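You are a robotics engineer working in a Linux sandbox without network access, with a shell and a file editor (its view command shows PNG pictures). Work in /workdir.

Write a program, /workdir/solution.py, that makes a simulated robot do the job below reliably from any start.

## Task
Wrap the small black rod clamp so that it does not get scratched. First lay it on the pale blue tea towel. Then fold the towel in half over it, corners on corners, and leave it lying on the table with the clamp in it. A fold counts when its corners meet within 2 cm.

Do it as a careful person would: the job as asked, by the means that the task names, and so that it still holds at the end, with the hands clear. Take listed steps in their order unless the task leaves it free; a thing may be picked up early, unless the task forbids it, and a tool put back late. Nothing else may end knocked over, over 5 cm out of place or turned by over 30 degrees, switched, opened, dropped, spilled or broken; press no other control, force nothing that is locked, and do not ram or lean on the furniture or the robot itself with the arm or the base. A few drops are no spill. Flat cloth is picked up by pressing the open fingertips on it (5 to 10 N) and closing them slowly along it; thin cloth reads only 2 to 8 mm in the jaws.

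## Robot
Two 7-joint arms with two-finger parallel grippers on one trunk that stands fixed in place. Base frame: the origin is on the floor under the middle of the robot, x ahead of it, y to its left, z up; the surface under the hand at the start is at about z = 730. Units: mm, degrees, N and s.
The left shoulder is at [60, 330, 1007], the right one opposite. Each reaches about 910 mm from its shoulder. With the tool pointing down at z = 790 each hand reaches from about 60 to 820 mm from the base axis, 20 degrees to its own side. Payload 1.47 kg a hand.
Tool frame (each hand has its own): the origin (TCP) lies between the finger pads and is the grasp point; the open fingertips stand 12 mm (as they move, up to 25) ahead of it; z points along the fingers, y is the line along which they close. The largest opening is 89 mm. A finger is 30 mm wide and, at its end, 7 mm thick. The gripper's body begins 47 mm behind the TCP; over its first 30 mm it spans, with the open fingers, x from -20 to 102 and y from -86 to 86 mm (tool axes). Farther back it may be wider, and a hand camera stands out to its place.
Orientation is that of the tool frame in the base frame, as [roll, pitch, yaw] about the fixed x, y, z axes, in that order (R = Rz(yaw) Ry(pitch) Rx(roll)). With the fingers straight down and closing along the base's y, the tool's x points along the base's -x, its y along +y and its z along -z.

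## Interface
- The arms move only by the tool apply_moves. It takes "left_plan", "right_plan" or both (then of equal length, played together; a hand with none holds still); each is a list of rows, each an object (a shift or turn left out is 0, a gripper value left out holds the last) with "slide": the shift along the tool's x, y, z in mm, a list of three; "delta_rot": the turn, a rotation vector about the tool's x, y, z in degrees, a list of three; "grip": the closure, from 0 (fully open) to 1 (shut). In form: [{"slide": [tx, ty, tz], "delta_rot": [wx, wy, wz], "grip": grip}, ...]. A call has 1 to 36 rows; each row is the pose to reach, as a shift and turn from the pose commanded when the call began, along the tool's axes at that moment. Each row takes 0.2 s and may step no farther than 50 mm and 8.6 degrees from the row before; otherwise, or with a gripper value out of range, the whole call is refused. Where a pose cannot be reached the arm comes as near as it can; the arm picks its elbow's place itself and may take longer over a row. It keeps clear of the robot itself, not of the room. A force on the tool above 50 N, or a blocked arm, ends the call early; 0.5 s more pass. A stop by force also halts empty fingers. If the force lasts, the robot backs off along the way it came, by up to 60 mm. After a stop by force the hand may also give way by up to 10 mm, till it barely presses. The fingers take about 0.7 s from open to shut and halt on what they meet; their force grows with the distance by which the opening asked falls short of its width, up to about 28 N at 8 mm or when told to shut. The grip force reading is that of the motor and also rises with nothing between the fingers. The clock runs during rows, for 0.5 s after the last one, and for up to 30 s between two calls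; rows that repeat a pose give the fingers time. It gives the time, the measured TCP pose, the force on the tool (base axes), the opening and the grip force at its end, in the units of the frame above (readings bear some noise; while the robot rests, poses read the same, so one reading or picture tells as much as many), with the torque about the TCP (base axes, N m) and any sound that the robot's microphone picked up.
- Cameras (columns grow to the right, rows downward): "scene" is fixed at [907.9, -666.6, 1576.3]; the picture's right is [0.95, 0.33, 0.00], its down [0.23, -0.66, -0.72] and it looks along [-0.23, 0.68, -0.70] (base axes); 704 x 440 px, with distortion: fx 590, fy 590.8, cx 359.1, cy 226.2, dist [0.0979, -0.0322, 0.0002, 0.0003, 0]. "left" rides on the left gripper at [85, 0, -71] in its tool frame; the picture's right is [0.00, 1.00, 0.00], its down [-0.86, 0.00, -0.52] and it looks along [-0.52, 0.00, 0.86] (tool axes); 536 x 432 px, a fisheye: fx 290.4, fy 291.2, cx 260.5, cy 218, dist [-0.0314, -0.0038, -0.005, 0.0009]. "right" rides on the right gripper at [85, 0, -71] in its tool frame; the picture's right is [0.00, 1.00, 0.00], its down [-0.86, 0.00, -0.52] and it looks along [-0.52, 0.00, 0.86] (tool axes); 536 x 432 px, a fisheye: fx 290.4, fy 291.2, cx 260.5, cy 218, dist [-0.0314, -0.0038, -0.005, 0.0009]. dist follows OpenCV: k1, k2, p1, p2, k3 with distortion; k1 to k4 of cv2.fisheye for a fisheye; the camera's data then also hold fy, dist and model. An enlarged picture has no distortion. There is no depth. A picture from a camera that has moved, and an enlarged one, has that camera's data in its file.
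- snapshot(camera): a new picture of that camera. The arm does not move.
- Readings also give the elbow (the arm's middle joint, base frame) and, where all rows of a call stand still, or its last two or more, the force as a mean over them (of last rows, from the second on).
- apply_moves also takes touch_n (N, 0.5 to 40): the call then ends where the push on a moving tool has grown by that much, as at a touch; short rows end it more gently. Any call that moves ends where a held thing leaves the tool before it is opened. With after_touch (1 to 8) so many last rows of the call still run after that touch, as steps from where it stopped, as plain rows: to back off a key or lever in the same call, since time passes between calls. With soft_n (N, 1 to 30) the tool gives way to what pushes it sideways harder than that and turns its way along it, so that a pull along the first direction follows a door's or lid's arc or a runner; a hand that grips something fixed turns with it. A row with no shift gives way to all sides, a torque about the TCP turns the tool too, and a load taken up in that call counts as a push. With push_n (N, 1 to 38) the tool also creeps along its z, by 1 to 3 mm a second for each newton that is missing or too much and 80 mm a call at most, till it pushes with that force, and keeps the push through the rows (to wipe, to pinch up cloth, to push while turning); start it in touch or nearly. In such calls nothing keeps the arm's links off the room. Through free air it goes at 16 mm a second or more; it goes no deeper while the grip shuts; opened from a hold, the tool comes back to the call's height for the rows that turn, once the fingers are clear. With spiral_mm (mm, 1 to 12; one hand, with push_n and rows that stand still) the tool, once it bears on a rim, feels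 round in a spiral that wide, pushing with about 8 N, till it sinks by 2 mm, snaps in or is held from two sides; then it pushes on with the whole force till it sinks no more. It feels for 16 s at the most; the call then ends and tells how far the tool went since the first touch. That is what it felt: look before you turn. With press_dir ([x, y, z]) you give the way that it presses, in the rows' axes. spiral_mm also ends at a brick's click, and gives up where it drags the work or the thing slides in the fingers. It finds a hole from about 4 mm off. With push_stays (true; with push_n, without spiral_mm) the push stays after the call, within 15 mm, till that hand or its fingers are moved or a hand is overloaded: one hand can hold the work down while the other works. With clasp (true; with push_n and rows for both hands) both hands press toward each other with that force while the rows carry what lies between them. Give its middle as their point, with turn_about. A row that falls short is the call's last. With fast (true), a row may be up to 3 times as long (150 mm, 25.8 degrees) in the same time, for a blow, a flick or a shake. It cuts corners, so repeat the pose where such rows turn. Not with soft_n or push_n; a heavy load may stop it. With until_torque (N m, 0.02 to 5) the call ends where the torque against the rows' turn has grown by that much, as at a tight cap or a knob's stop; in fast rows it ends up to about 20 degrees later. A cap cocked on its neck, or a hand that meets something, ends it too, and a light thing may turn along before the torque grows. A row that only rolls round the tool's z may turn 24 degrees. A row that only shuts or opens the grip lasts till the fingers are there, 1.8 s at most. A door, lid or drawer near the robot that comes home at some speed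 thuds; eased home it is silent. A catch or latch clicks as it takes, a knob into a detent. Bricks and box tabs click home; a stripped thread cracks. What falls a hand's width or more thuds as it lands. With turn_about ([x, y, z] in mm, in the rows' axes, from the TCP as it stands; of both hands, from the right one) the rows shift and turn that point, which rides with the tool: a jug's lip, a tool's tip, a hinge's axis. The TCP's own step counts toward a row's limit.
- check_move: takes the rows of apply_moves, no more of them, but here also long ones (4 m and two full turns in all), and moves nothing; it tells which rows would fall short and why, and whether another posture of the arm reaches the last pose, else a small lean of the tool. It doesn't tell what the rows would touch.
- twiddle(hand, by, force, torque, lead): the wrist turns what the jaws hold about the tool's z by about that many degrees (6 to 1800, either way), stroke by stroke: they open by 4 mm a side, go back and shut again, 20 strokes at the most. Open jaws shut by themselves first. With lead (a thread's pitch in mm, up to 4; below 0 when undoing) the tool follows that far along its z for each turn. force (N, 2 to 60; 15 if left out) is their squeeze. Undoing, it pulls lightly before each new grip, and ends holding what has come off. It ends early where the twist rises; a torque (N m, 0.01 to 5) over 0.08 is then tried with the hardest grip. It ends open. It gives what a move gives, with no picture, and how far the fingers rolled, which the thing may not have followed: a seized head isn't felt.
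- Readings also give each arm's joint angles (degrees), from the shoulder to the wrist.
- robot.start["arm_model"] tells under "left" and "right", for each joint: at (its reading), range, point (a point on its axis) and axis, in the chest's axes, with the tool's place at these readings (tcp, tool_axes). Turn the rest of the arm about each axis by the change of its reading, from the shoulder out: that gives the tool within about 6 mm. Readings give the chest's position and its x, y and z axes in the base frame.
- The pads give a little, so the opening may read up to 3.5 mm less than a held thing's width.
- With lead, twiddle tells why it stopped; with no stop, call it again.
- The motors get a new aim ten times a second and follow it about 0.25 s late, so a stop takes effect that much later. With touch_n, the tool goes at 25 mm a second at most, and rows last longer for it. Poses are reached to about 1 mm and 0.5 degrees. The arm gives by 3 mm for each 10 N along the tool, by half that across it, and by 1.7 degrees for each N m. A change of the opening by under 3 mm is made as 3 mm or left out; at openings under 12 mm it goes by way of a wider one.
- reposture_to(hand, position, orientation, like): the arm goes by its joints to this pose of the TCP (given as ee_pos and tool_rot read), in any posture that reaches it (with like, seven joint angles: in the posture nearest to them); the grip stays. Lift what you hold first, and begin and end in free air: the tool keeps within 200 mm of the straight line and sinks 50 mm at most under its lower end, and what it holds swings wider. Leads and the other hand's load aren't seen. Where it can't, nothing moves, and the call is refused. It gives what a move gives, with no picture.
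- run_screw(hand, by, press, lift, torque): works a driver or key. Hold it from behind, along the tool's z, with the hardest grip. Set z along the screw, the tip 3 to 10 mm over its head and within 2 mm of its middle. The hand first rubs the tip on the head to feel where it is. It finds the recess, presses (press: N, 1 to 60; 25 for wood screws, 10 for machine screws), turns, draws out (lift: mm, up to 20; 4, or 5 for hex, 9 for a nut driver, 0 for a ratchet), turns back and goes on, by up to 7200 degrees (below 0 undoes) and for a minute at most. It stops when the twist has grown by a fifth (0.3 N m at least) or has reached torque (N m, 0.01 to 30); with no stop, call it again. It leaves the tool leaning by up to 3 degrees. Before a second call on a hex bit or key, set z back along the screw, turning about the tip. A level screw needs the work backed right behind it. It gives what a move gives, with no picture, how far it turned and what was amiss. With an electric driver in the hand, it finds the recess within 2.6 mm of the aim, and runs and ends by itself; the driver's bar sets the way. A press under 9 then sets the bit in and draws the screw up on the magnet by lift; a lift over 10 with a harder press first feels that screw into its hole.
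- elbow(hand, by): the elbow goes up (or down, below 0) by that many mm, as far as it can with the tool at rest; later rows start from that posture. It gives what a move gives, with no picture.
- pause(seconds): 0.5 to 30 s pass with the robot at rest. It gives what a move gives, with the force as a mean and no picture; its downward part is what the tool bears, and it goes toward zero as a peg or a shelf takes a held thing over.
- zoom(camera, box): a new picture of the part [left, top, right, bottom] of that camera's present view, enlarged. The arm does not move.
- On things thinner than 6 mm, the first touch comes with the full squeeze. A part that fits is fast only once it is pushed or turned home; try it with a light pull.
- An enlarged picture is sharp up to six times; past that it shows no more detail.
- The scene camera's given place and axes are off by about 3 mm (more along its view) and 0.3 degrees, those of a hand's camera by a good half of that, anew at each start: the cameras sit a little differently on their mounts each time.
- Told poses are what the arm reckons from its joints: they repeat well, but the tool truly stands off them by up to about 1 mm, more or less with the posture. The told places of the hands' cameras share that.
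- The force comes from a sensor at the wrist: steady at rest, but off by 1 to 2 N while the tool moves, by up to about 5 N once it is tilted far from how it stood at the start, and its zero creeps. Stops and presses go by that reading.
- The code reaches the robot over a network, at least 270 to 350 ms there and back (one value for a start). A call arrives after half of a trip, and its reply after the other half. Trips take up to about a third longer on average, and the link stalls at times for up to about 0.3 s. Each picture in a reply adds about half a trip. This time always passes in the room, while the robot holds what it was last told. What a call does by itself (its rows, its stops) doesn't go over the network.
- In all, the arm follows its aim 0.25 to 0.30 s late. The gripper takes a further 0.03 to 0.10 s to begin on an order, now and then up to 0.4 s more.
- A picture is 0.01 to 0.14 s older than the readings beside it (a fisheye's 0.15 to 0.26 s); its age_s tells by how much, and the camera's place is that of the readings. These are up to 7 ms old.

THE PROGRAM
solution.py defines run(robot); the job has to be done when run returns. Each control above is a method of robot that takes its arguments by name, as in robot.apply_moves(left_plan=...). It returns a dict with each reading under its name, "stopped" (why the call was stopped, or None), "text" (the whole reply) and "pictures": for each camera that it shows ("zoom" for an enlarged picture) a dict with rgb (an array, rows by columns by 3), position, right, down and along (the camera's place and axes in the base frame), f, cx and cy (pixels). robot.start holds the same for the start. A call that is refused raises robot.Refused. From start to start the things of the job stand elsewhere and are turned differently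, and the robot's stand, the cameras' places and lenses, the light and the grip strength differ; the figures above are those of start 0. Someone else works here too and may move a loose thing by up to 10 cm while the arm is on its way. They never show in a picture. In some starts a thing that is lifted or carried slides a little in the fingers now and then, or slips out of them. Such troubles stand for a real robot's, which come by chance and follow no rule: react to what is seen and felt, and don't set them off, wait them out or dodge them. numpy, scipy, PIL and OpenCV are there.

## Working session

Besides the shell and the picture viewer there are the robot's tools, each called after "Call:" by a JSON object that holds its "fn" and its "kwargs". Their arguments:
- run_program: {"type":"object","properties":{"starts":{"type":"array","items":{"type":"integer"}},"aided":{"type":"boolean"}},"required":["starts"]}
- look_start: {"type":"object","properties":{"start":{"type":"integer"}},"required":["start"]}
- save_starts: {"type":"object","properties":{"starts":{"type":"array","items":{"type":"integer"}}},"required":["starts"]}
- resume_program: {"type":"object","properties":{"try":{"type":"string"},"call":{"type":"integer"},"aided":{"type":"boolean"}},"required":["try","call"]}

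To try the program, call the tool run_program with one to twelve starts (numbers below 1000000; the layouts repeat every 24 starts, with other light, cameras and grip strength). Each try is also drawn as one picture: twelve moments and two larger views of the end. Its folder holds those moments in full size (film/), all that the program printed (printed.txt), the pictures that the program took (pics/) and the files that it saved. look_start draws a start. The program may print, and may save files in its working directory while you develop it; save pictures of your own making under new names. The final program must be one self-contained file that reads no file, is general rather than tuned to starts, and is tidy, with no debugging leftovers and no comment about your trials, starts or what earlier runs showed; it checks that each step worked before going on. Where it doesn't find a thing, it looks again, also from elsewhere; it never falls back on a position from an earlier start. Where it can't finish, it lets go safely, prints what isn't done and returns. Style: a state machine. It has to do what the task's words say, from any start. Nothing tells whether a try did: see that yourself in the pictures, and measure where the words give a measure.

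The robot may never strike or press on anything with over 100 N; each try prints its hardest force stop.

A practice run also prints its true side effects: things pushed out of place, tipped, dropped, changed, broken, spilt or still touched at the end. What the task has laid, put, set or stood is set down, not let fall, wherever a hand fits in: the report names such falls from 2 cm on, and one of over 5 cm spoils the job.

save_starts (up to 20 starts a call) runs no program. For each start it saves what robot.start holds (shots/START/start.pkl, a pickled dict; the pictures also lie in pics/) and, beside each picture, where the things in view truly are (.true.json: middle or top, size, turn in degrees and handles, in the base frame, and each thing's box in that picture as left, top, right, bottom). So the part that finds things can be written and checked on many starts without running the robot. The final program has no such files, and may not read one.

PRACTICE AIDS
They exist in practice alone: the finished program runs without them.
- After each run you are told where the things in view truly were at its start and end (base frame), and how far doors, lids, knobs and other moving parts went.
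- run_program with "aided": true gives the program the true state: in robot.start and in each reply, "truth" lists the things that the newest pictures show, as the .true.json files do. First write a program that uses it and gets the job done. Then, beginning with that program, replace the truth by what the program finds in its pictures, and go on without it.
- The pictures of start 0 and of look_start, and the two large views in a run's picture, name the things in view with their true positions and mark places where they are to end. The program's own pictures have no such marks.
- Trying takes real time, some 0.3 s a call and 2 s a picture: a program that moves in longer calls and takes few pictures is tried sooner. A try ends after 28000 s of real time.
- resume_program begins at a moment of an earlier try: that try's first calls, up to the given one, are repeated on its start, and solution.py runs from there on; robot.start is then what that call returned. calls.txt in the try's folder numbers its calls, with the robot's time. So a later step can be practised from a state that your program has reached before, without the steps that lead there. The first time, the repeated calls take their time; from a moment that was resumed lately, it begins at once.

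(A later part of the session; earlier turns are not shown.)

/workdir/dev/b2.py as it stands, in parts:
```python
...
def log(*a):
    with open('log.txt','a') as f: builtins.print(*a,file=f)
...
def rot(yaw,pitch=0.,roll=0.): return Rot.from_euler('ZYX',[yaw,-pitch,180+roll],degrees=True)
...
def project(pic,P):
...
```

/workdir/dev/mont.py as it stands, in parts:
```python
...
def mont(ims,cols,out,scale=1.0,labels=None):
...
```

Call:
{"fn": "run_program", "kwargs": {"starts": [1,2,3,5,11,13,15,16,20,21,22,23], "aided": true}}

```text
start 1: the program ran to its end; ended at 21 s after 15 calls; force stops 0; side effects: none; picture: runs/026_start1/film.png
truly, at the start (base frame, mm): rod clamp middle [620.0, 289.0, 742.0], turned 91.0 degrees; tea towel middle [599.0, -101.0, 731.0], its own corners [[728.0, 79.0, 731.0], [430.0, 29.0, 731.0], [475.0, -272.0, 731.0], [773.0, -221.0, 731.0]], 100% lying open; tea table top top [715.0, 250.0, 730.0], turned -90.0 degrees; mug middle [520.0, 400.0, 777.0], turned -140.0 degrees; mug middle [700.0, 470.0, 777.0], turned -100.0 degrees; mug middle [550.0, 570.0, 777.0], turned 180.0 degrees; flask cup middle [900.0, 350.0, 962.0], turned -90.0 degrees; vacuum flask middle [900.0, 350.0, 856.0], turned -90.0 degrees
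truly, at the end (base frame, mm): rod clamp middle [620.0, 289.0, 742.0], turned 91.0 degrees; tea towel middle [599.0, -101.0, 731.0], its own corners [[728.0, 79.0, 731.0], [430.0, 29.0, 731.0], [475.0, -272.0, 731.0], [773.0, -221.0, 731.0]], 100% lying open; tea table top top [715.0, 250.0, 730.0], turned -90.0 degrees; mug middle [520.0, 400.0, 777.0], turned -140.0 degrees; mug middle [700.0, 470.0, 777.0], turned -100.0 degrees; vacuum flask middle [900.0, 350.0, 856.0], turned -90.0 degrees; mug middle [550.0, 570.0, 777.0], turned 180.0 degrees; flask cup middle [900.0, 350.0, 962.0], turned -90.0 degrees; kettle switch middle [724.0, 632.0, 768.0], turned to 0.0 degrees (shut 0.0, open 14.0); kettle middle [820.0, 656.0, 844.0], turned -90.0 degrees
truly, parts that move: kettle switch turns from 0 (shut) to 14 (open) degrees: 0 at the start, 0 to 0 on the way, 0 at the end

start 2: the program ran to its end; ended at 21 s after 15 calls; force stops 0; side effects: none; picture: runs/026_start2/film.png
truly, at the start (base frame, mm): rod clamp middle [347.0, 319.0, 742.0], turned 28.0 degrees; tea towel middle [549.0, -51.0, 731.0], its own corners [[678.0, 129.0, 731.0], [380.0, 79.0, 731.0], [425.0, -222.0, 731.0], [723.0, -171.0, 731.0]], 100% lying open; tea table top top [665.0, 300.0, 730.0], turned -90.0 degrees; mug middle [470.0, 369.0, 777.0], turned -140.0 degrees; mug middle [650.0, 439.0, 777.0], turned -100.0 degrees; mug middle [500.0, 539.0, 777.0], turned 180.0 degrees
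truly, at the end (base frame, mm): rod clamp middle [347.0, 319.0, 742.0], turned 28.0 degrees; tea towel middle [549.0, -51.0, 731.0], its own corners [[678.0, 129.0, 731.0], [380.0, 79.0, 731.0], [425.0, -222.0, 731.0], [723.0, -171.0, 731.0]], 100% lying open; tea table top top [665.0, 300.0, 730.0], turned -90.0 degrees; mug middle [470.0, 369.0, 777.0], turned -140.0 degrees; mug middle [500.0, 539.0, 777.0], turned 180.0 degrees; mug middle [650.0, 439.0, 777.0], turned -100.0 degrees

start 3: the program ran to its end; ended at 23 s after 15 calls; force stops 0; side effects: none; picture: runs/026_start3/film.png
truly, at the start (base frame, mm): rod clamp middle [763.0, 228.0, 742.0], turned 135.0 degrees; tea towel middle [649.0, -1.0, 731.0], its own corners [[778.0, 179.0, 731.0], [480.0, 129.0, 731.0], [525.0, -172.0, 731.0], [823.0, -121.0, 731.0]], 100% lying open; tea table top top [765.0, 350.0, 730.0], turned -90.0 degrees; mug middle [506.0, 380.0, 777.0], turned -140.0 degrees; mug middle [686.0, 450.0, 777.0], turned -100.0 degrees; mug middle [536.0, 550.0, 777.0], turned 180.0 degrees
truly, at the end (base frame, mm): rod clamp middle [763.0, 228.0, 742.0], turned 135.0 degrees; tea towel middle [649.0, -1.0, 731.0], its own corners [[778.0, 179.0, 731.0], [480.0, 129.0, 731.0], [525.0, -172.0, 731.0], [823.0, -121.0, 731.0]], 100% lying open; tea table top top [765.0, 350.0, 730.0], turned -90.0 degrees; mug middle [686.0, 450.0, 777.0], turned -100.0 degrees; vacuum flask middle [950.0, 450.0, 856.0], turned -90.0 degrees; mug middle [506.0, 380.0, 777.0], turned -140.0 degrees; flask cup middle [950.0, 450.0, 962.0], turned -90.0 degrees

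start 5: the program ran to its end; ended at 19 s after 15 calls; force stops 0; side effects: none; picture: runs/026_start5/film.png
truly, at the start (base frame, mm): rod clamp middle [700.0, 269.0, 742.0], turned -41.0 degrees; tea towel middle [599.0, -1.0, 731.0], its own corners [[728.0, 179.0, 731.0], [430.0, 129.0, 731.0], [475.0, -172.0, 731.0], [773.0, -121.0, 731.0]], 100% lying open; tea table top top [715.0, 350.0, 730.0], turned -90.0 degrees; mug middle [632.0, 550.0, 777.0], turned 180.0 degrees
truly, at the end (base frame, mm): rod clamp middle [700.0, 269.0, 742.0], turned -41.0 degrees; tea towel middle [599.0, -1.0, 731.0], its own corners [[728.0, 179.0, 731.0], [430.0, 129.0, 731.0], [475.0, -172.0, 731.0], [773.0, -121.0, 731.0]], 100% lying open; tea table top top [715.0, 350.0, 730.0], turned -90.0 degrees; mug middle [602.0, 380.0, 777.0], turned -140.0 degrees; mug middle [782.0, 450.0, 777.0], turned -100.0 degrees; vacuum flask middle [900.0, 450.0, 856.0], turned -90.0 degrees; flask cup middle [900.0, 450.0, 962.0], turned -90.0 degrees; mug middle [632.0, 550.0, 777.0], turned 180.0 degrees

start 11: the program ran to its end; ended at 21 s after 15 calls; force stops 0; side effects: none; picture: runs/026_start11/film.png
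truly, at the start (base frame, mm): rod clamp middle [455.0, 461.0, 742.0], turned 152.0 degrees; tea towel middle [649.0, -51.0, 731.0], its own corners [[778.0, 129.0, 731.0], [480.0, 79.0, 731.0], [525.0, -222.0, 731.0], [823.0, -171.0, 731.0]], 100% lying open; tea table top top [765.0, 300.0, 730.0], turned -90.0 degrees; mug middle [570.0, 419.0, 777.0], turned -140.0 degrees
truly, at the end (base frame, mm): rod clamp middle [455.0, 461.0, 742.0], turned 152.0 degrees; tea towel middle [649.0, -51.0, 731.0], its own corners [[778.0, 129.0, 731.0], [480.0, 79.0, 731.0], [525.0, -222.0, 731.0], [823.0, -171.0, 731.0]], 100% lying open; tea table top top [765.0, 300.0, 730.0], turned -90.0 degrees; mug middle [570.0, 419.0, 777.0], turned -140.0 degrees; mug middle [600.0, 590.0, 777.0], turned 180.0 degrees; mug middle [750.0, 489.0, 777.0], turned -100.0 degrees
truly, parts that move: kettle switch turns from 0 (shut) to 14 (open) degrees: 0 at the start, 0 to 0 on the way, 0 at the end

start 13: the program ran to its end; ended at 20 s after 15 calls; force stops 0; side effects: none; picture: runs/026_start13/film.png
truly, at the start (base frame, mm): rod clamp middle [401.0, 284.0, 742.0], turned -1.0 degrees; tea towel middle [599.0, -51.0, 731.0], its own corners [[728.0, 129.0, 731.0], [430.0, 79.0, 731.0], [475.0, -222.0, 731.0], [773.0, -171.0, 731.0]], 100% lying open; tea table top top [715.0, 300.0, 730.0], turned -90.0 degrees; mug middle [520.0, 299.0, 777.0], turned -140.0 degrees; mug middle [550.0, 469.0, 777.0], turned 180.0 degrees; mug middle [700.0, 369.0, 777.0], turned -100.0 degrees
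truly, at the end (base frame, mm): rod clamp middle [401.0, 284.0, 742.0], turned -1.0 degrees; tea towel middle [599.0, -51.0, 731.0], its own corners [[728.0, 129.0, 731.0], [430.0, 79.0, 731.0], [475.0, -222.0, 731.0], [773.0, -171.0, 731.0]], 100% lying open; tea table top top [715.0, 300.0, 730.0], turned -90.0 degrees; mug middle [520.0, 299.0, 777.0], turned -140.0 degrees; mug middle [550.0, 469.0, 777.0], turned 180.0 degrees; mug middle [700.0, 369.0, 777.0], turned -100.0 degrees

start 15: the program ran to its end; ended at 18 s after 15 calls; force stops 0; side effects: none; picture: runs/026_start15/film.png
truly, at the start (base frame, mm): rod clamp middle [690.0, 260.0, 742.0], turned -171.0 degrees; tea towel middle [599.0, -101.0, 731.0], its own corners [[728.0, 79.0, 731.0], [430.0, 29.0, 731.0], [475.0, -272.0, 731.0], [773.0, -221.0, 731.0]], 100% lying open; tea table top top [715.0, 250.0, 730.0], turned -90.0 degrees; kettle switch middle [724.0, 632.0, 768.0], turned to 0.0 degrees (shut 0.0, open 14.0); mug middle [550.0, 506.0, 777.0], turned 180.0 degrees; kettle lid middle [821.0, 684.0, 945.0], turned to -0.0 degrees (shut 0.0, open 82.0); kettle middle [820.0, 656.0, 844.0], turned -90.0 degrees; kettle base middle [820.0, 688.0, 741.0], turned -90.0 degrees; mug middle [700.0, 405.0, 777.0], turned -100.0 degrees; mug middle [520.0, 335.0, 777.0], turned -140.0 degrees
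truly, at the end (base frame, mm): rod clamp middle [690.0, 260.0, 742.0], turned -171.0 degrees; tea towel middle [599.0, -101.0, 731.0], its own corners [[728.0, 79.0, 731.0], [430.0, 29.0, 731.0], [475.0, -272.0, 731.0], [773.0, -221.0, 731.0]], 100% lying open; tea table top top [715.0, 250.0, 730.0], turned -90.0 degrees; mug middle [700.0, 405.0, 777.0], turned -100.0 degrees; mug middle [520.0, 335.0, 777.0], turned -140.0 degrees; vacuum flask middle [900.0, 350.0, 856.0], turned -90.0 degrees; flask cup middle [900.0, 350.0, 962.0], turned -90.0 degrees; mug middle [550.0, 506.0, 777.0], turned 180.0 degrees; kettle switch middle [724.0, 632.0, 768.0], turned to 0.0 degrees (shut 0.0, open 14.0); kettle middle [820.0, 656.0, 844.0], turned -90.0 degrees
truly, parts that move: kettle switch turns from 0 (shut) to 14 (open) degrees: 0 at the start, 0 to 0 on the way, 0 at the end; kettle lid turns from 0 (shut) to 82 (open) degrees: -0 at the start, -0 to -0 on the way, -0 at the end

start 16: the program ran to its end; ended at 21 s after 15 calls; force stops 0; side effects: none; picture: runs/026_start16/film.png
truly, at the start (base frame, mm): rod clamp middle [700.0, 175.0, 742.0], turned -17.0 degrees; tea towel middle [599.0, -51.0, 731.0], its own corners [[728.0, 129.0, 731.0], [430.0, 79.0, 731.0], [475.0, -222.0, 731.0], [773.0, -171.0, 731.0]], 100% lying open; tea table top top [715.0, 300.0, 730.0], turned -90.0 degrees; mug middle [628.0, 500.0, 777.0], turned 180.0 degrees; mug middle [598.0, 330.0, 777.0], turned -140.0 degrees; kettle switch middle [724.0, 682.0, 768.0], turned to 0.0 degrees (shut 0.0, open 14.0)
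truly, at the end (base frame, mm): rod clamp middle [700.0, 175.0, 742.0], turned -17.0 degrees; tea towel middle [599.0, -51.0, 731.0], its own corners [[728.0, 129.0, 731.0], [430.0, 79.0, 731.0], [475.0, -222.0, 731.0], [773.0, -171.0, 731.0]], 100% lying open; tea table top top [715.0, 300.0, 730.0], turned -90.0 degrees; mug middle [598.0, 330.0, 777.0], turned -140.0 degrees; mug middle [778.0, 400.0, 777.0], turned -100.0 degrees; vacuum flask middle [900.0, 400.0, 856.0], turned -90.0 degrees; flask cup middle [900.0, 400.0, 962.0], turned -90.0 degrees; mug middle [628.0, 500.0, 777.0], turned 180.0 degrees
truly, parts that move: kettle switch turns from 0 (shut) to 14 (open) degrees: 0 at the start, 0 to 0 on the way, 0 at the end

start 20: the program ran to its end; ended at 21 s after 15 calls; force stops 0; side effects: none; picture: runs/026_start20/film.png
truly, at the start (base frame, mm): rod clamp middle [308.0, 137.0, 742.0], turned 114.0 degrees; tea towel middle [549.0, -101.0, 731.0], its own corners [[678.0, 79.0, 731.0], [380.0, 29.0, 731.0], [425.0, -272.0, 731.0], [723.0, -221.0, 731.0]], 100% lying open; tea table top top [665.0, 250.0, 730.0], turned -90.0 degrees; mug middle [470.0, 250.0, 777.0], turned -140.0 degrees; mug middle [650.0, 320.0, 777.0], turned -100.0 degrees; mug middle [500.0, 421.0, 777.0], turned 180.0 degrees; flask cup middle [850.0, 350.0, 962.0], turned -90.0 degrees; vacuum flask middle [850.0, 350.0, 856.0], turned -90.0 degrees
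truly, at the end (base frame, mm): rod clamp middle [308.0, 137.0, 742.0], turned 114.0 degrees; tea towel middle [549.0, -101.0, 731.0], its own corners [[678.0, 79.0, 731.0], [380.0, 29.0, 731.0], [425.0, -272.0, 731.0], [723.0, -221.0, 731.0]], 100% lying open; tea table top top [665.0, 250.0, 730.0], turned -90.0 degrees; mug middle [470.0, 250.0, 777.0], turned -140.0 degrees; mug middle [500.0, 421.0, 777.0], turned 180.0 degrees; mug middle [650.0, 320.0, 777.0], turned -100.0 degrees

start 21: the program ran to its end; ended at 19 s after 15 calls; force stops 0; side effects: none; picture: runs/026_start21/film.png
truly, at the start (base frame, mm): rod clamp middle [680.0, 387.0, 742.0], turned 13.0 degrees; tea towel middle [549.0, -51.0, 731.0], its own corners [[678.0, 129.0, 731.0], [380.0, 79.0, 731.0], [425.0, -222.0, 731.0], [723.0, -171.0, 731.0]], 100% lying open; tea table top top [665.0, 300.0, 730.0], turned -90.0 degrees; mug middle [500.0, 589.0, 777.0], turned 180.0 degrees; mug middle [470.0, 418.0, 777.0], turned -140.0 degrees; mug middle [650.0, 489.0, 777.0], turned -100.0 degrees; kettle switch middle [674.0, 682.0, 768.0], turned to 0.0 degrees (shut 0.0, open 14.0)
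truly, at the end (base frame, mm): rod clamp middle [680.0, 387.0, 742.0], turned 13.0 degrees; tea towel middle [549.0, -51.0, 731.0], its own corners [[678.0, 129.0, 731.0], [380.0, 79.0, 731.0], [425.0, -222.0, 731.0], [723.0, -171.0, 731.0]], 100% lying open; tea table top top [665.0, 300.0, 730.0], turned -90.0 degrees; mug middle [650.0, 489.0, 777.0], turned -100.0 degrees; vacuum flask middle [850.0, 400.0, 856.0], turned -90.0 degrees; flask cup middle [850.0, 400.0, 962.0], turned -90.0 degrees; mug middle [470.0, 418.0, 777.0], turned -140.0 degrees; mug middle [500.0, 589.0, 777.0], turned 180.0 degrees; kettle switch middle [674.0, 682.0, 768.0], turned to 0.0 degrees (shut 0.0, open 14.0); kettle middle [770.0, 706.0, 844.0], turned -90.0 degrees; kettle lid middle [771.0, 734.0, 945.0], turned to -0.0 degrees (shut 0.0, open 82.0); kettle base middle [770.0, 738.0, 741.0], turned -90.0 degrees
truly, parts that move: kettle switch turns from 0 (shut) to 14 (open) degrees: 0 at the start, 0 to 0 on the way, 0 at the end; kettle lid turns from 0 (shut) to 82 (open) degrees: -0 at the start, -0 to -0 on the way, -0 at the end

start 22: the program ran to its end; ended at 21 s after 15 calls; force stops 0; side effects: none; picture: runs/026_start22/film.png
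truly, at the start (base frame, mm): rod clamp middle [579.0, 348.0, 742.0], turned -166.0 degrees; tea towel middle [599.0, -1.0, 731.0], its own corners [[728.0, 179.0, 731.0], [430.0, 129.0, 731.0], [475.0, -171.0, 731.0], [773.0, -121.0, 731.0]], 100% lying open; tea table top top [715.0, 350.0, 730.0], turned -90.0 degrees; mug middle [459.0, 380.0, 777.0], turned -140.0 degrees; mug middle [489.0, 550.0, 777.0], turned 180.0 degrees; mug middle [639.0, 450.0, 777.0], turned -100.0 degrees
truly, at the end (base frame, mm): rod clamp middle [579.0, 348.0, 742.0], turned -166.0 degrees; tea towel middle [599.0, -1.0, 731.0], its own corners [[728.0, 179.0, 731.0], [430.0, 129.0, 731.0], [475.0, -171.0, 731.0], [773.0, -121.0, 731.0]], 100% lying open; tea table top top [715.0, 350.0, 730.0], turned -90.0 degrees; mug middle [459.0, 380.0, 777.0], turned -140.0 degrees; mug middle [639.0, 450.0, 777.0], turned -100.0 degrees; mug middle [489.0, 550.0, 777.0], turned 180.0 degrees; vacuum flask middle [900.0, 450.0, 856.0], turned -90.0 degrees; flask cup middle [900.0, 450.0, 962.0], turned -90.0 degrees; kettle switch middle [723.0, 733.0, 768.0], turned to 0.0 degrees (shut 0.0, open 14.0)
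truly, parts that move: kettle switch turns from 0 (shut) to 14 (open) degrees: 0 at the start, 0 to 0 on the way, 0 at the end

start 23: the program ran to its end; ended at 22 s after 15 calls; force stops 0; side effects: none; picture: runs/026_start23/film.png
truly, at the start (base frame, mm): rod clamp middle [751.0, 379.0, 742.0], turned 54.0 degrees; tea towel middle [599.0, -51.0, 731.0], its own corners [[728.0, 129.0, 731.0], [430.0, 79.0, 731.0], [475.0, -222.0, 731.0], [773.0, -171.0, 731.0]], 100% lying open; tea table top top [715.0, 300.0, 730.0], turned -90.0 degrees; mug middle [550.0, 583.0, 777.0], turned 180.0 degrees; mug middle [520.0, 412.0, 777.0], turned -140.0 degrees
truly, at the end (base frame, mm): rod clamp middle [751.0, 379.0, 742.0], turned 54.0 degrees; tea towel middle [599.0, -51.0, 731.0], its own corners [[728.0, 129.0, 731.0], [430.0, 79.0, 731.0], [475.0, -222.0, 731.0], [773.0, -171.0, 731.0]], 100% lying open; tea table top top [715.0, 300.0, 730.0], turned -90.0 degrees; mug middle [700.0, 482.0, 777.0], turned -100.0 degrees; vacuum flask middle [900.0, 400.0, 856.0], turned -90.0 degrees; flask cup middle [900.0, 400.0, 962.0], turned -90.0 degrees; mug middle [520.0, 412.0, 777.0], turned -140.0 degrees; mug middle [550.0, 583.0, 777.0], turned 180.0 degrees; kettle switch middle [724.0, 682.0, 768.0], turned to 0.0 degrees (shut 0.0, open 14.0); kettle middle [820.0, 706.0, 844.0], turned -90.0 degrees; kettle lid middle [821.0, 734.0, 945.0], turned to -0.0 degrees (shut 0.0, open 82.0); kettle base middle [820.0, 738.0, 741.0], turned -90.0 degrees
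truly, parts that move: kettle switch turns from 0 (shut) to 14 (open) degrees: 0 at the start, 0 to 0 on the way, 0 at the end; kettle lid turns from 0 (shut) to 82 (open) degrees: -0 at the start, -0 to -0 on the way, -0 at the end
```

```bash
cd /workdir && cat dev/mont.py; cat > dev/data.py <<'EOF'
import pickle,glob,numpy as np
def load():
    D={}
    for d in sorted(glob.glob('/workdir/runs/02[56]_start*'),key=lambda d:int(d.split('start')[-1])):
        D[int(d.split('start')[-1])]=pickle.load(open(d+'/data.pkl','rb'))
    return D
def thing(pic,name):
    T=pic['truth']
    if isinstance(T,dict): T=T.get('things',T)
    return [t for t in T if t['name']==name]
EOF
cd dev && python3 - <<'EOF'
from data import *
from mont import *
D=load()
print({k:(v if k not in('rgb','truth') else None) for k,v in D[1]['home_left'].items()})
ims=[];lab=[]
for k in [1,2,13,20]:
    for n in ['home_left','survey_left','survey_right','over_left']:
        ims.append(D[k][n]['rgb'][...,::-1].copy()); lab.append(f'{k} {n}')
mont(ims,4,'../v/a.png',0.85,lab)
EOF
grep -A2 home ../runs/026_start*/log.txt | grep left | awk 'NR%2==0' | cut -c1-200
```

```text
import sys,cv2,numpy as np
def mont(ims,cols,out,scale=1.0,labels=None):
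    h=max(i.shape[0] for i in ims); w=max(i.shape[1] for i in ims)
    rows=(len(ims)+cols-1)//cols
    M=np.zeros((rows*h,cols*w,3),np.uint8)
    for k,i in enumerate(ims):
        i=i.copy()
        if labels: cv2.putText(i,str(labels[k]),(5,25),0,0.8,(0,255,255),2)
        M[(k//cols)*h:(k//cols)*h+i.shape[0],(k%cols)*w:(k%cols)*w+i.shape[1]]=i
    if scale!=1: M=cv2.resize(M,None,fx=scale,fy=scale,interpolation=cv2.INTER_AREA)
    cv2.imwrite(out,M)
{'position': array([ 485.4,  329.7, 1150.6]), 'right': array([-0.0024, -1.    ,  0.0034]), 'down': array([-0.8532,  0.0038,  0.5215]), 'along': array([-0.5215, -0.0016, -0.8532]), 'f': 290.4, 'cx': 260.5, 'cy': 218.0, 'fy': 291.2, 'dist': array([-0.0314, -0.0038, -0.005 ,  0.0009]), 'model': 'fisheye', 'age_s': 0.24, 'rgb': None, 'truth': None}
../runs/026_start1/log.txt-      left [400.0, 329.9, 1080.4] [0, 0, 0] F [-0.2, 0.4, 0.3] w 88.7 [-14, -27, 10, 124, 5, 84, -5] st 416
../runs/026_start11/log.txt-      left [400.0, 330.0, 1079.9] [0, 0, 0] F [-0.5, -0.1, -0.2] w 88.9 [-14, -27, 10, 124, 5, 83, -5] st 415
../runs/026_start13/log.txt-      left [399.8, 329.8, 1079.9] [0, 0, 0] F [-0.2, -0.3, -0.1] w 88.9 [-13, -28, 10, 124, 4, 83, -4] st 414
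../runs/026_start15/log.txt-      left [400.0, 329.9, 1079.9] [0, 0, 0] F [-0.1, -0.1, 0.1] w 88.8 [-13, -27, 10, 124, 5, 83, -5] st 415
../runs/026_start16/log.txt-      left [399.9, 329.7, 1079.6] [0, 0, 0] F [0.3, -0.2, -0.2] w 88.9 [-13, -27, 10, 124, 4, 83, -5] st 414
../runs/026_start2/log.txt-      left [399.8, 330.0, 1079.8] [0, 0, 0] F [-0.3, 0.0, 0.1] w 88.8 [-13, -27, 10, 124, 5, 83, -5] st 415
../runs/026_start20/log.txt-      left [400.1, 330.1, 1080.5] [0, 0, 0] F [0.0, -0.2, 0.0] w 88.8 [-15, -28, 11, 124, 5, 83, -5] st 415
../runs/026_start21/log.txt-      left [400.0, 329.3, 1079.5] [0, 0, 0] F [0.4, -0.1, -0.3] w 88.8 [-13, -27, 10, 124, 5, 83, -5] st 414
../runs/026_start22/log.txt-      left [399.9, 330.1, 1079.9] [0, 0, 0] F [0.1, -0.2, 0.0] w 88.8 [-14, -27, 10, 124, 5, 83, -5] st 415
../runs/026_start23/log.txt-      left [399.5, 330.3, 1080.0] [0, 0, 0] F [0.0, 0.1, 0.4] w 88.7 [-14, -28, 10, 124, 5, 83, -5] st 414
../runs/026_start3/log.txt-      left [400.2, 329.7, 1079.8] [0, 0, 0] F [-0.1, 0.2, -0.1] w 88.9 [-14, -27, 10, 124, 5, 83, -5] st 415
../runs/026_start5/log.txt-      left [399.6, 330.3, 1079.6] [0, 0, 0] F [-0.2, 0.1, -0.1] w 88.8 [-14, -28, 10, 124, 5, 83, -5] st 414
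```

View /workdir/v/a.png

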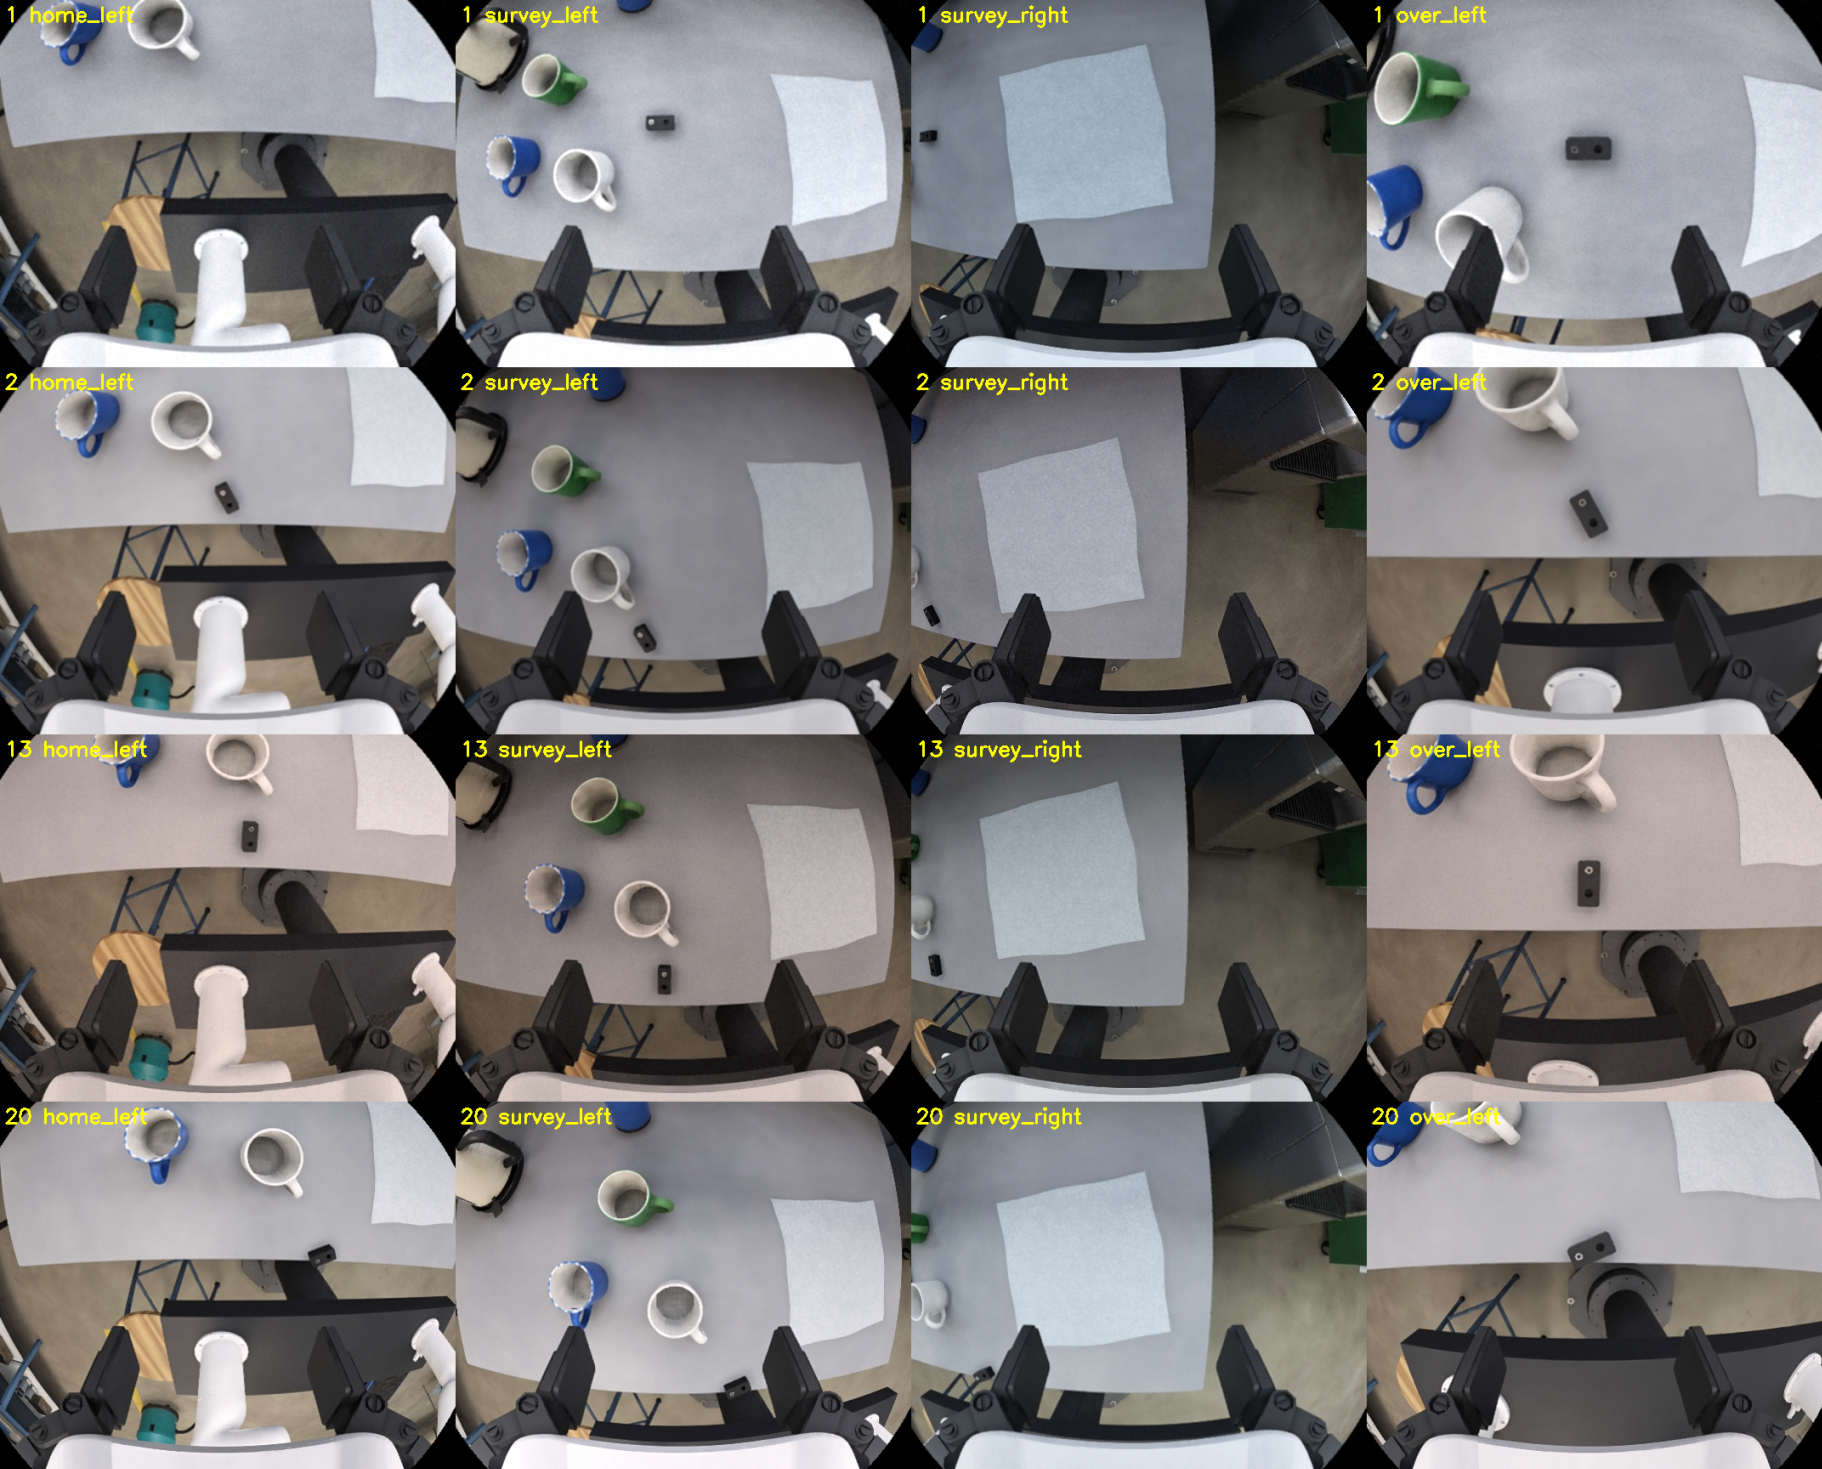

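```bash
cd /workdir/dev && python3 - <<'EOF'
from data import *
from mont import *
D=load()
ims=[];lab=[]
for k in [3,11,20,21,22,23]:
    for n in ['near_left','zoom_left']:
        im=D[k][n]['rgb'][...,::-1].copy(); print(im.shape,end=' ')
        ims.append(cv2.resize(im,(536,432))); lab.append(f'{k} {n}')
mont(ims,4,'../v/a.png',0.8,lab)
print(thing(D[3]['near_left'],'rod clamp'), thing(D[3]['near_left'],'mug')[:1])
EOF
```

```text
(432, 536, 3) (536, 536, 3) (432, 536, 3) (536, 536, 3) (432, 536, 3) (536, 536, 3) (432, 536, 3) (536, 536, 3) (432, 536, 3) (536, 536, 3) (432, 536, 3) (536, 536, 3) [{'name': 'rod clamp', 'centre': [763.0, 228.0, 742.0], 'size': [50.0, 24.0, 24.0], 'yaw': 135.0, 'tilt': 0, 'foot_top_z': [730.0, 754.0]}] [{'name': 'mug', 'centre': [686.0, 450.0, 777.0], 'size': [116.0, 78.0, 95.0], 'yaw': -100.0, 'tilt': 0, 'foot_top_z': [730.0, 825.0], 'handles': [[677.0, 397.0, 785.0]]}]
```

View /workdir/v/a.png

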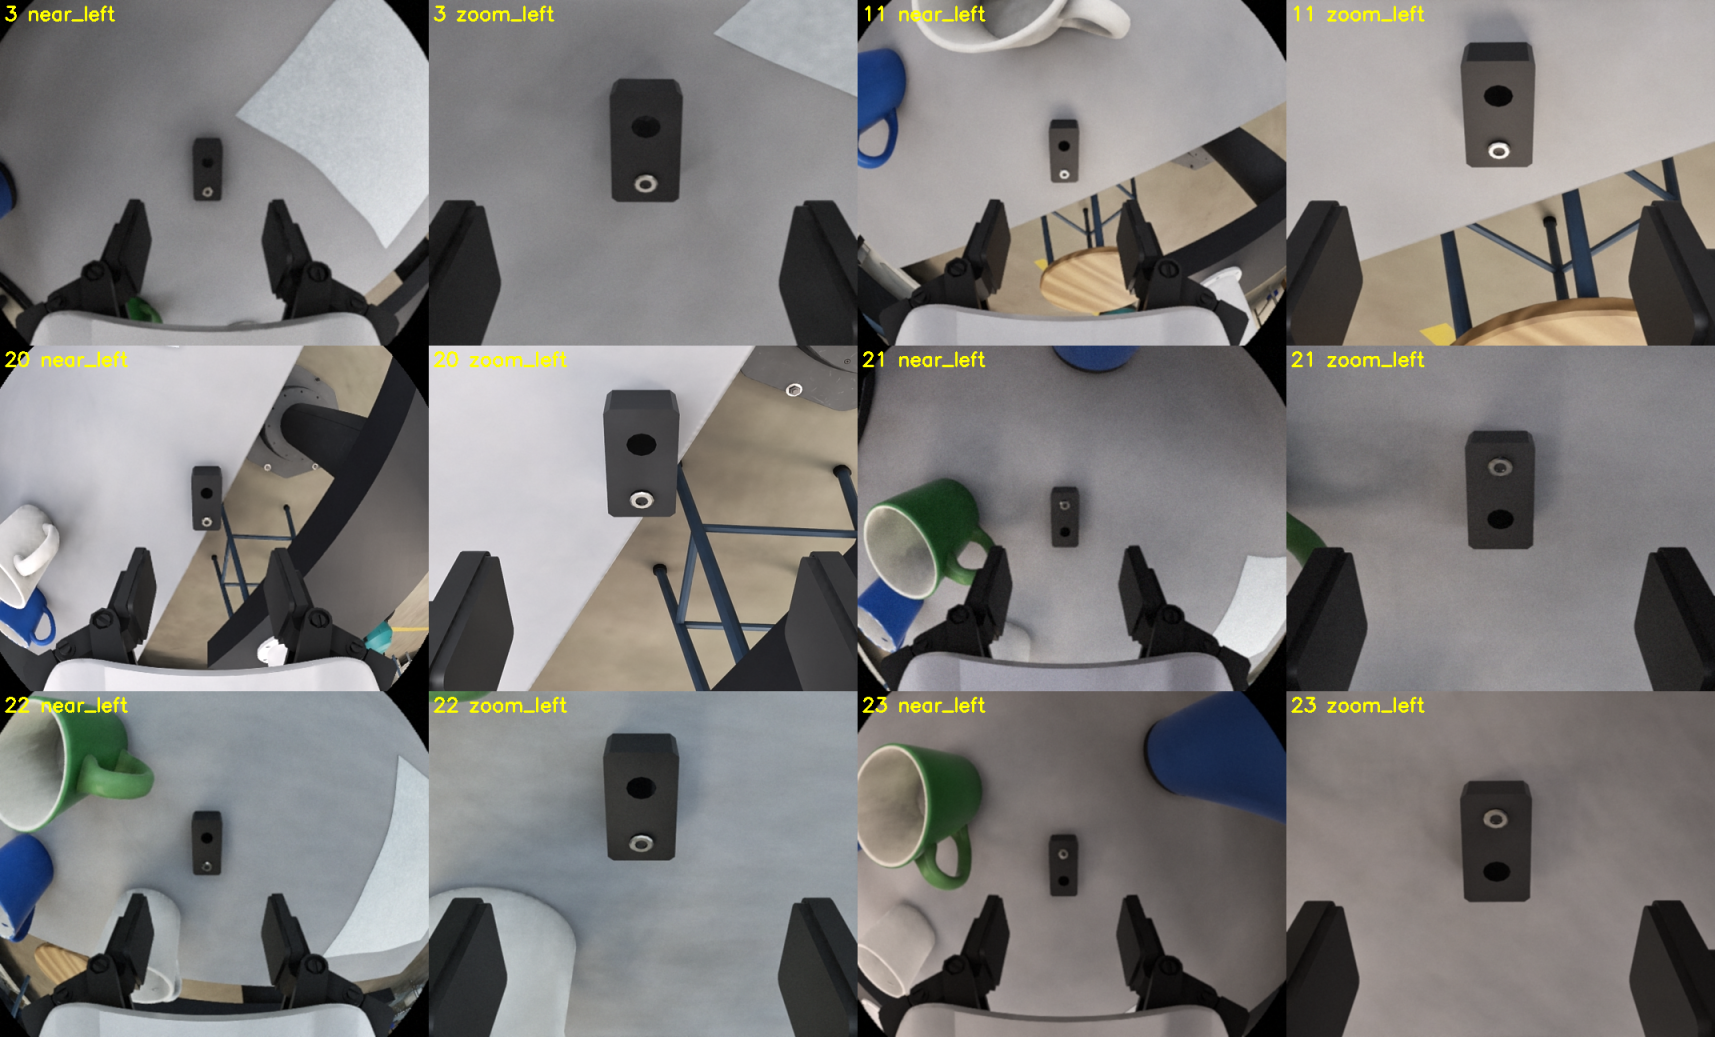

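```bash
cd /workdir/dev && python3 - <<'EOF'
from data import *
from mont import *
from b2 import *
D=load()
ims=[];lab=[]
for k,h in [(20,'left'),(23,'left'),(15,'left'),(2,'right'),(22,'right'),(13,'right')]:
    pic=D[k]['home_scene']; p=np.array([400,330*SIDE[h],1080.]); R=rot(0)
    uv=project(pic,p+[0,0,80])[0]; im=pic['rgb'][...,::-1]
    S=5; x0,y0=int(uv[0]-55),int(uv[1]-55)
    M=np.float32([[S,0,-x0*S],[0,S,-y0*S]]); c=cv2.warpAffine(im,M,(550,550),flags=cv2.INTER_CUBIC)
    for z in(-47,-77,-150):
        q=project(pic,p+R.apply([[-20,-86,z],[102,-86,z],[102,86,z],[-20,86,z]]))
        cv2.polylines(c,[((q-[x0,y0])*S).astype(np.int32)],True,(0,0,255),1)
    ims.append(c); lab.append(k)
mont(ims,3,'../v/a.png',1,lab)
EOF
```

```text
(no output)
```

View /workdir/v/a.png

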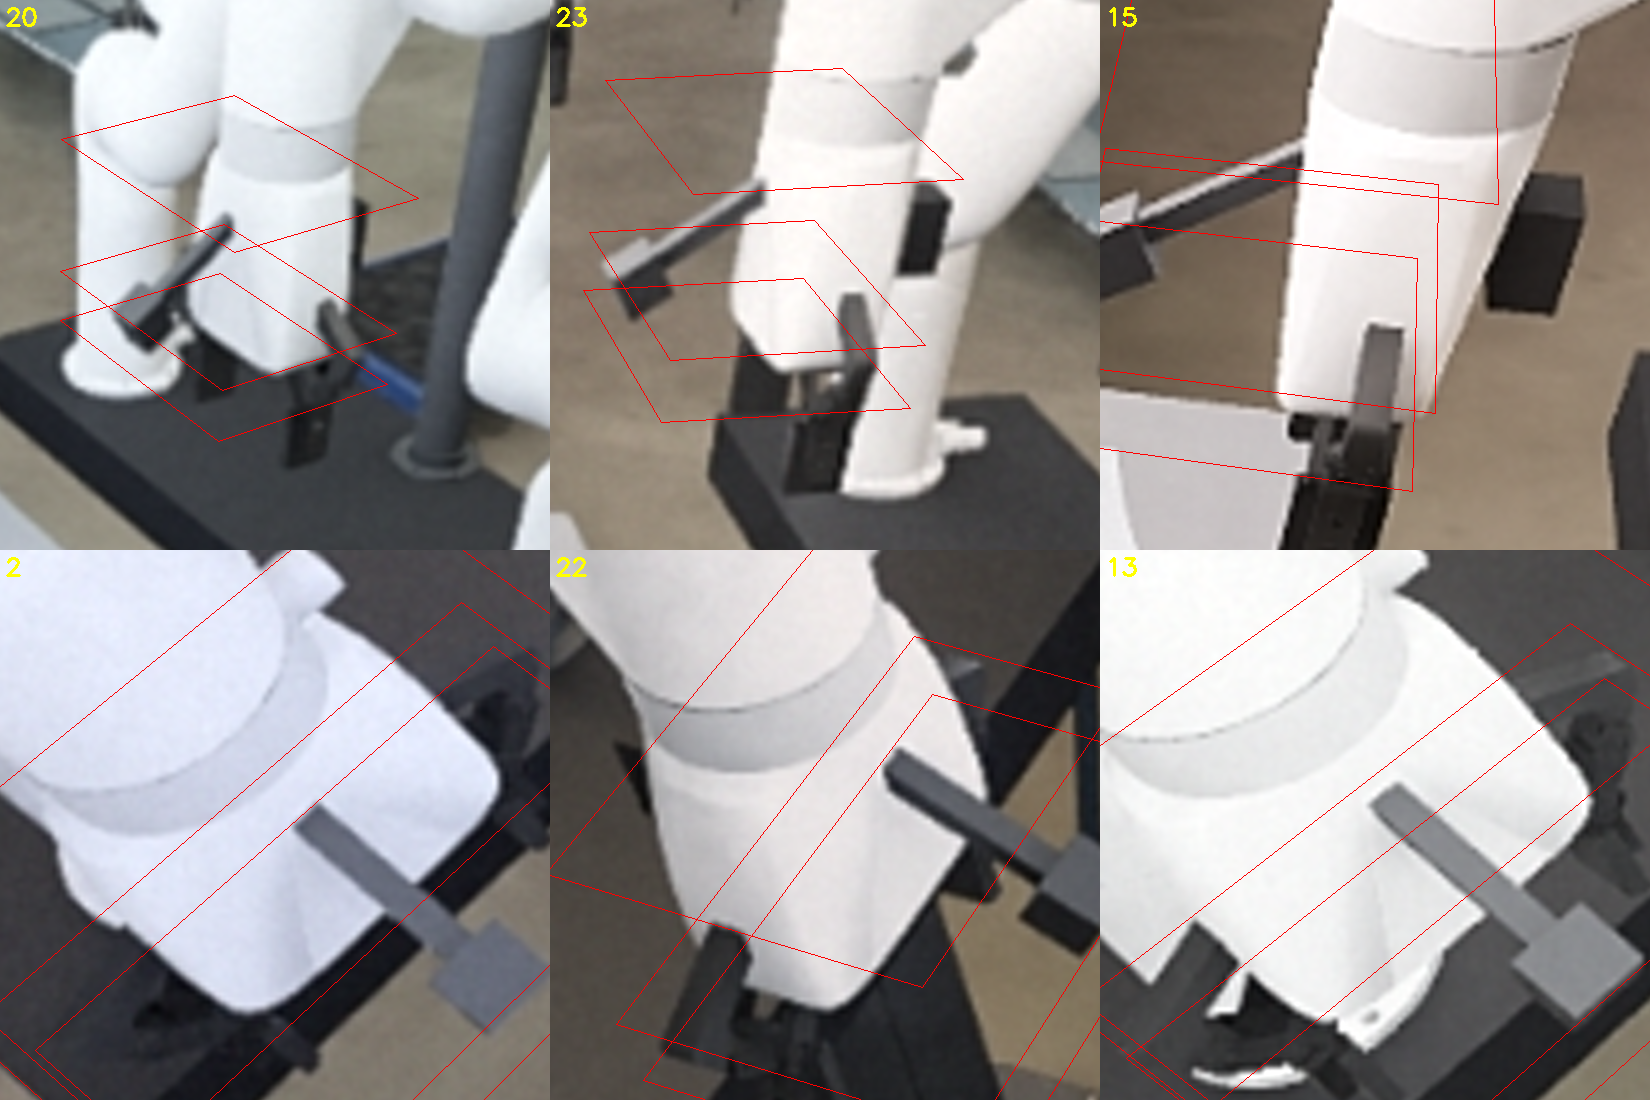

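```bash
cd /workdir/dev && cat > p1.py <<'EOF'
import numpy as np, cv2
from scipy import ndimage, optimize
from scipy.spatial.transform import Rotation
TABLE_Z=730.0
UP=np.array([0,0,1.])
CAMERA_AT=np.array([85.,0,-71]); CAMERA_TILT=np.radians(31)
def heading(a): return np.array([np.cos(np.radians(a)),np.sin(np.radians(a)),0])
class View:
    def __init__(self,pic,tcp,R,opening):
        self.pic=pic; self.tcp=tcp; self.R=R; self.opening=opening
        self.eye=np.array(pic['position'],float)
        self.axes=np.array([pic['right'],pic['down'],pic['along']],float)
        self.image=np.log(pic['rgb'].astype(np.float32)+8)
    def pixels(self,P):
        pic=self.pic; c=(P-self.eye)@self.axes.T
        r=np.hypot(c[...,0],c[...,1])+1e-9; t=np.arctan2(r,c[...,2])
        k=pic['dist']; scale=t*(1+k[0]*t**2+k[1]*t**4+k[2]*t**6+k[3]*t**8)/r
        col=c[...,0]*scale*pic['f']+pic['cx']; row=c[...,1]*scale*pic['fy']+pic['cy']
        h,w=self.image.shape[:2]
        seen=(t<1.0)&(col>1)&(col<w-2)&(row>1)&(row<h-2)
        M=self.R.as_matrix(); eye=(self.eye-self.tcp)@M; ray=(P-self.eye)@M
        half=self.opening/2
        for x in (18,0,-18):
            f=(x-eye[0])/np.minimum(ray[...,0],-1e-6)
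            y=np.abs(eye[1]+f*ray[...,1]); z=eye[2]+f*ray[...,2]
            seen&=~((f<1)&(((z<27)&(y>half-4)&(y<half+18))|((z<-8)&(y<half+52))))
        return col.astype(np.float32),row.astype(np.float32),seen
    def sample(self,P):
        col,row,seen=self.pixels(P)
        return cv2.remap(self.image,col,row,cv2.INTER_LINEAR,borderMode=cv2.BORDER_REPLICATE),seen
class Grid:
    def __init__(self,centre,half,step):
        self.step=step; self.origin=np.array(centre[:2],float)-half
        n=(2*np.broadcast_to(half,2)/step).astype(int)+1
        self.xy=self.origin+np.stack(np.mgrid[:n[0],:n[1]],-1)*step
    def at(self,z): return np.dstack([self.xy,np.full(self.xy.shape[:2],z)])
    def place(self,cell): return self.origin+np.array(cell)*self.step
def slope(img,sigma):
    b=cv2.GaussianBlur(img,(0,0),sigma)
    gx=cv2.Sobel(b,-1,0,1)/8; gy=cv2.Sobel(b,-1,1,0)/8
    return gx,gy
def mkview(pic,w=89):
    from scipy.spatial.transform import Rotation
    a=np.array([pic['right'],pic['down'],pic['along']]).T
    s,c=np.sin(CAMERA_TILT),np.cos(CAMERA_TILT)
    t=np.array([[0,1,0],[-c,0,-s],[-s,0,c]]).T
    R=Rotation.from_matrix(a@t.T)
    return View(pic,pic['position']-R.apply(CAMERA_AT),R,w)
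EOF
cat > t2.py <<'EOF'
from p1 import *
from data import *
from mont import *
D=load(); G=Grid([650,150],np.array([450,650]),2.5)
ims=[];lab=[]
for k in [1,13,22,23]:
    for n in ['survey_left','survey_right','home_left']:
        V=mkview(D[k][n]); img,seen=V.sample(G.at(731))
        gx,gy=slope(img,1.2); e=np.sqrt((gx**2+gy**2).mean(-1))
        print(k,n,np.round(np.percentile(e[seen],[25,50,60])*1000,1))
        o=np.clip(np.exp(img)-8,0,255).astype(np.uint8)[...,::-1].copy(); o[~seen]//=3
        o[(e>0.010)&seen]=(0,255,255); o[(e>0.018)&seen]=(0,0,255)
        ims.append(o[::-1,::-1].copy()); lab.append(f'{k} {n}')
mont(ims,3,'../v/a.png',1,lab)
EOF
python3 t2.py
```

```text
1 survey_left [3.2 5.4 6.8]
1 survey_right [2.8 4.7 5.8]
1 home_left [3.5 6.  7.8]
13 survey_left [3.7 6.2 7.7]
13 survey_right [3.4 5.9 7.2]
13 home_left [2.4 4.3 5.8]
22 survey_left [2.9 5.  6.3]
22 survey_right [2.8 4.7 6. ]
22 home_left [2.9 5.4 7.3]
23 survey_left [3.  5.6 7. ]
23 survey_right [2.7 5.1 6.3]
23 home_left [2.  3.7 5.2]
```

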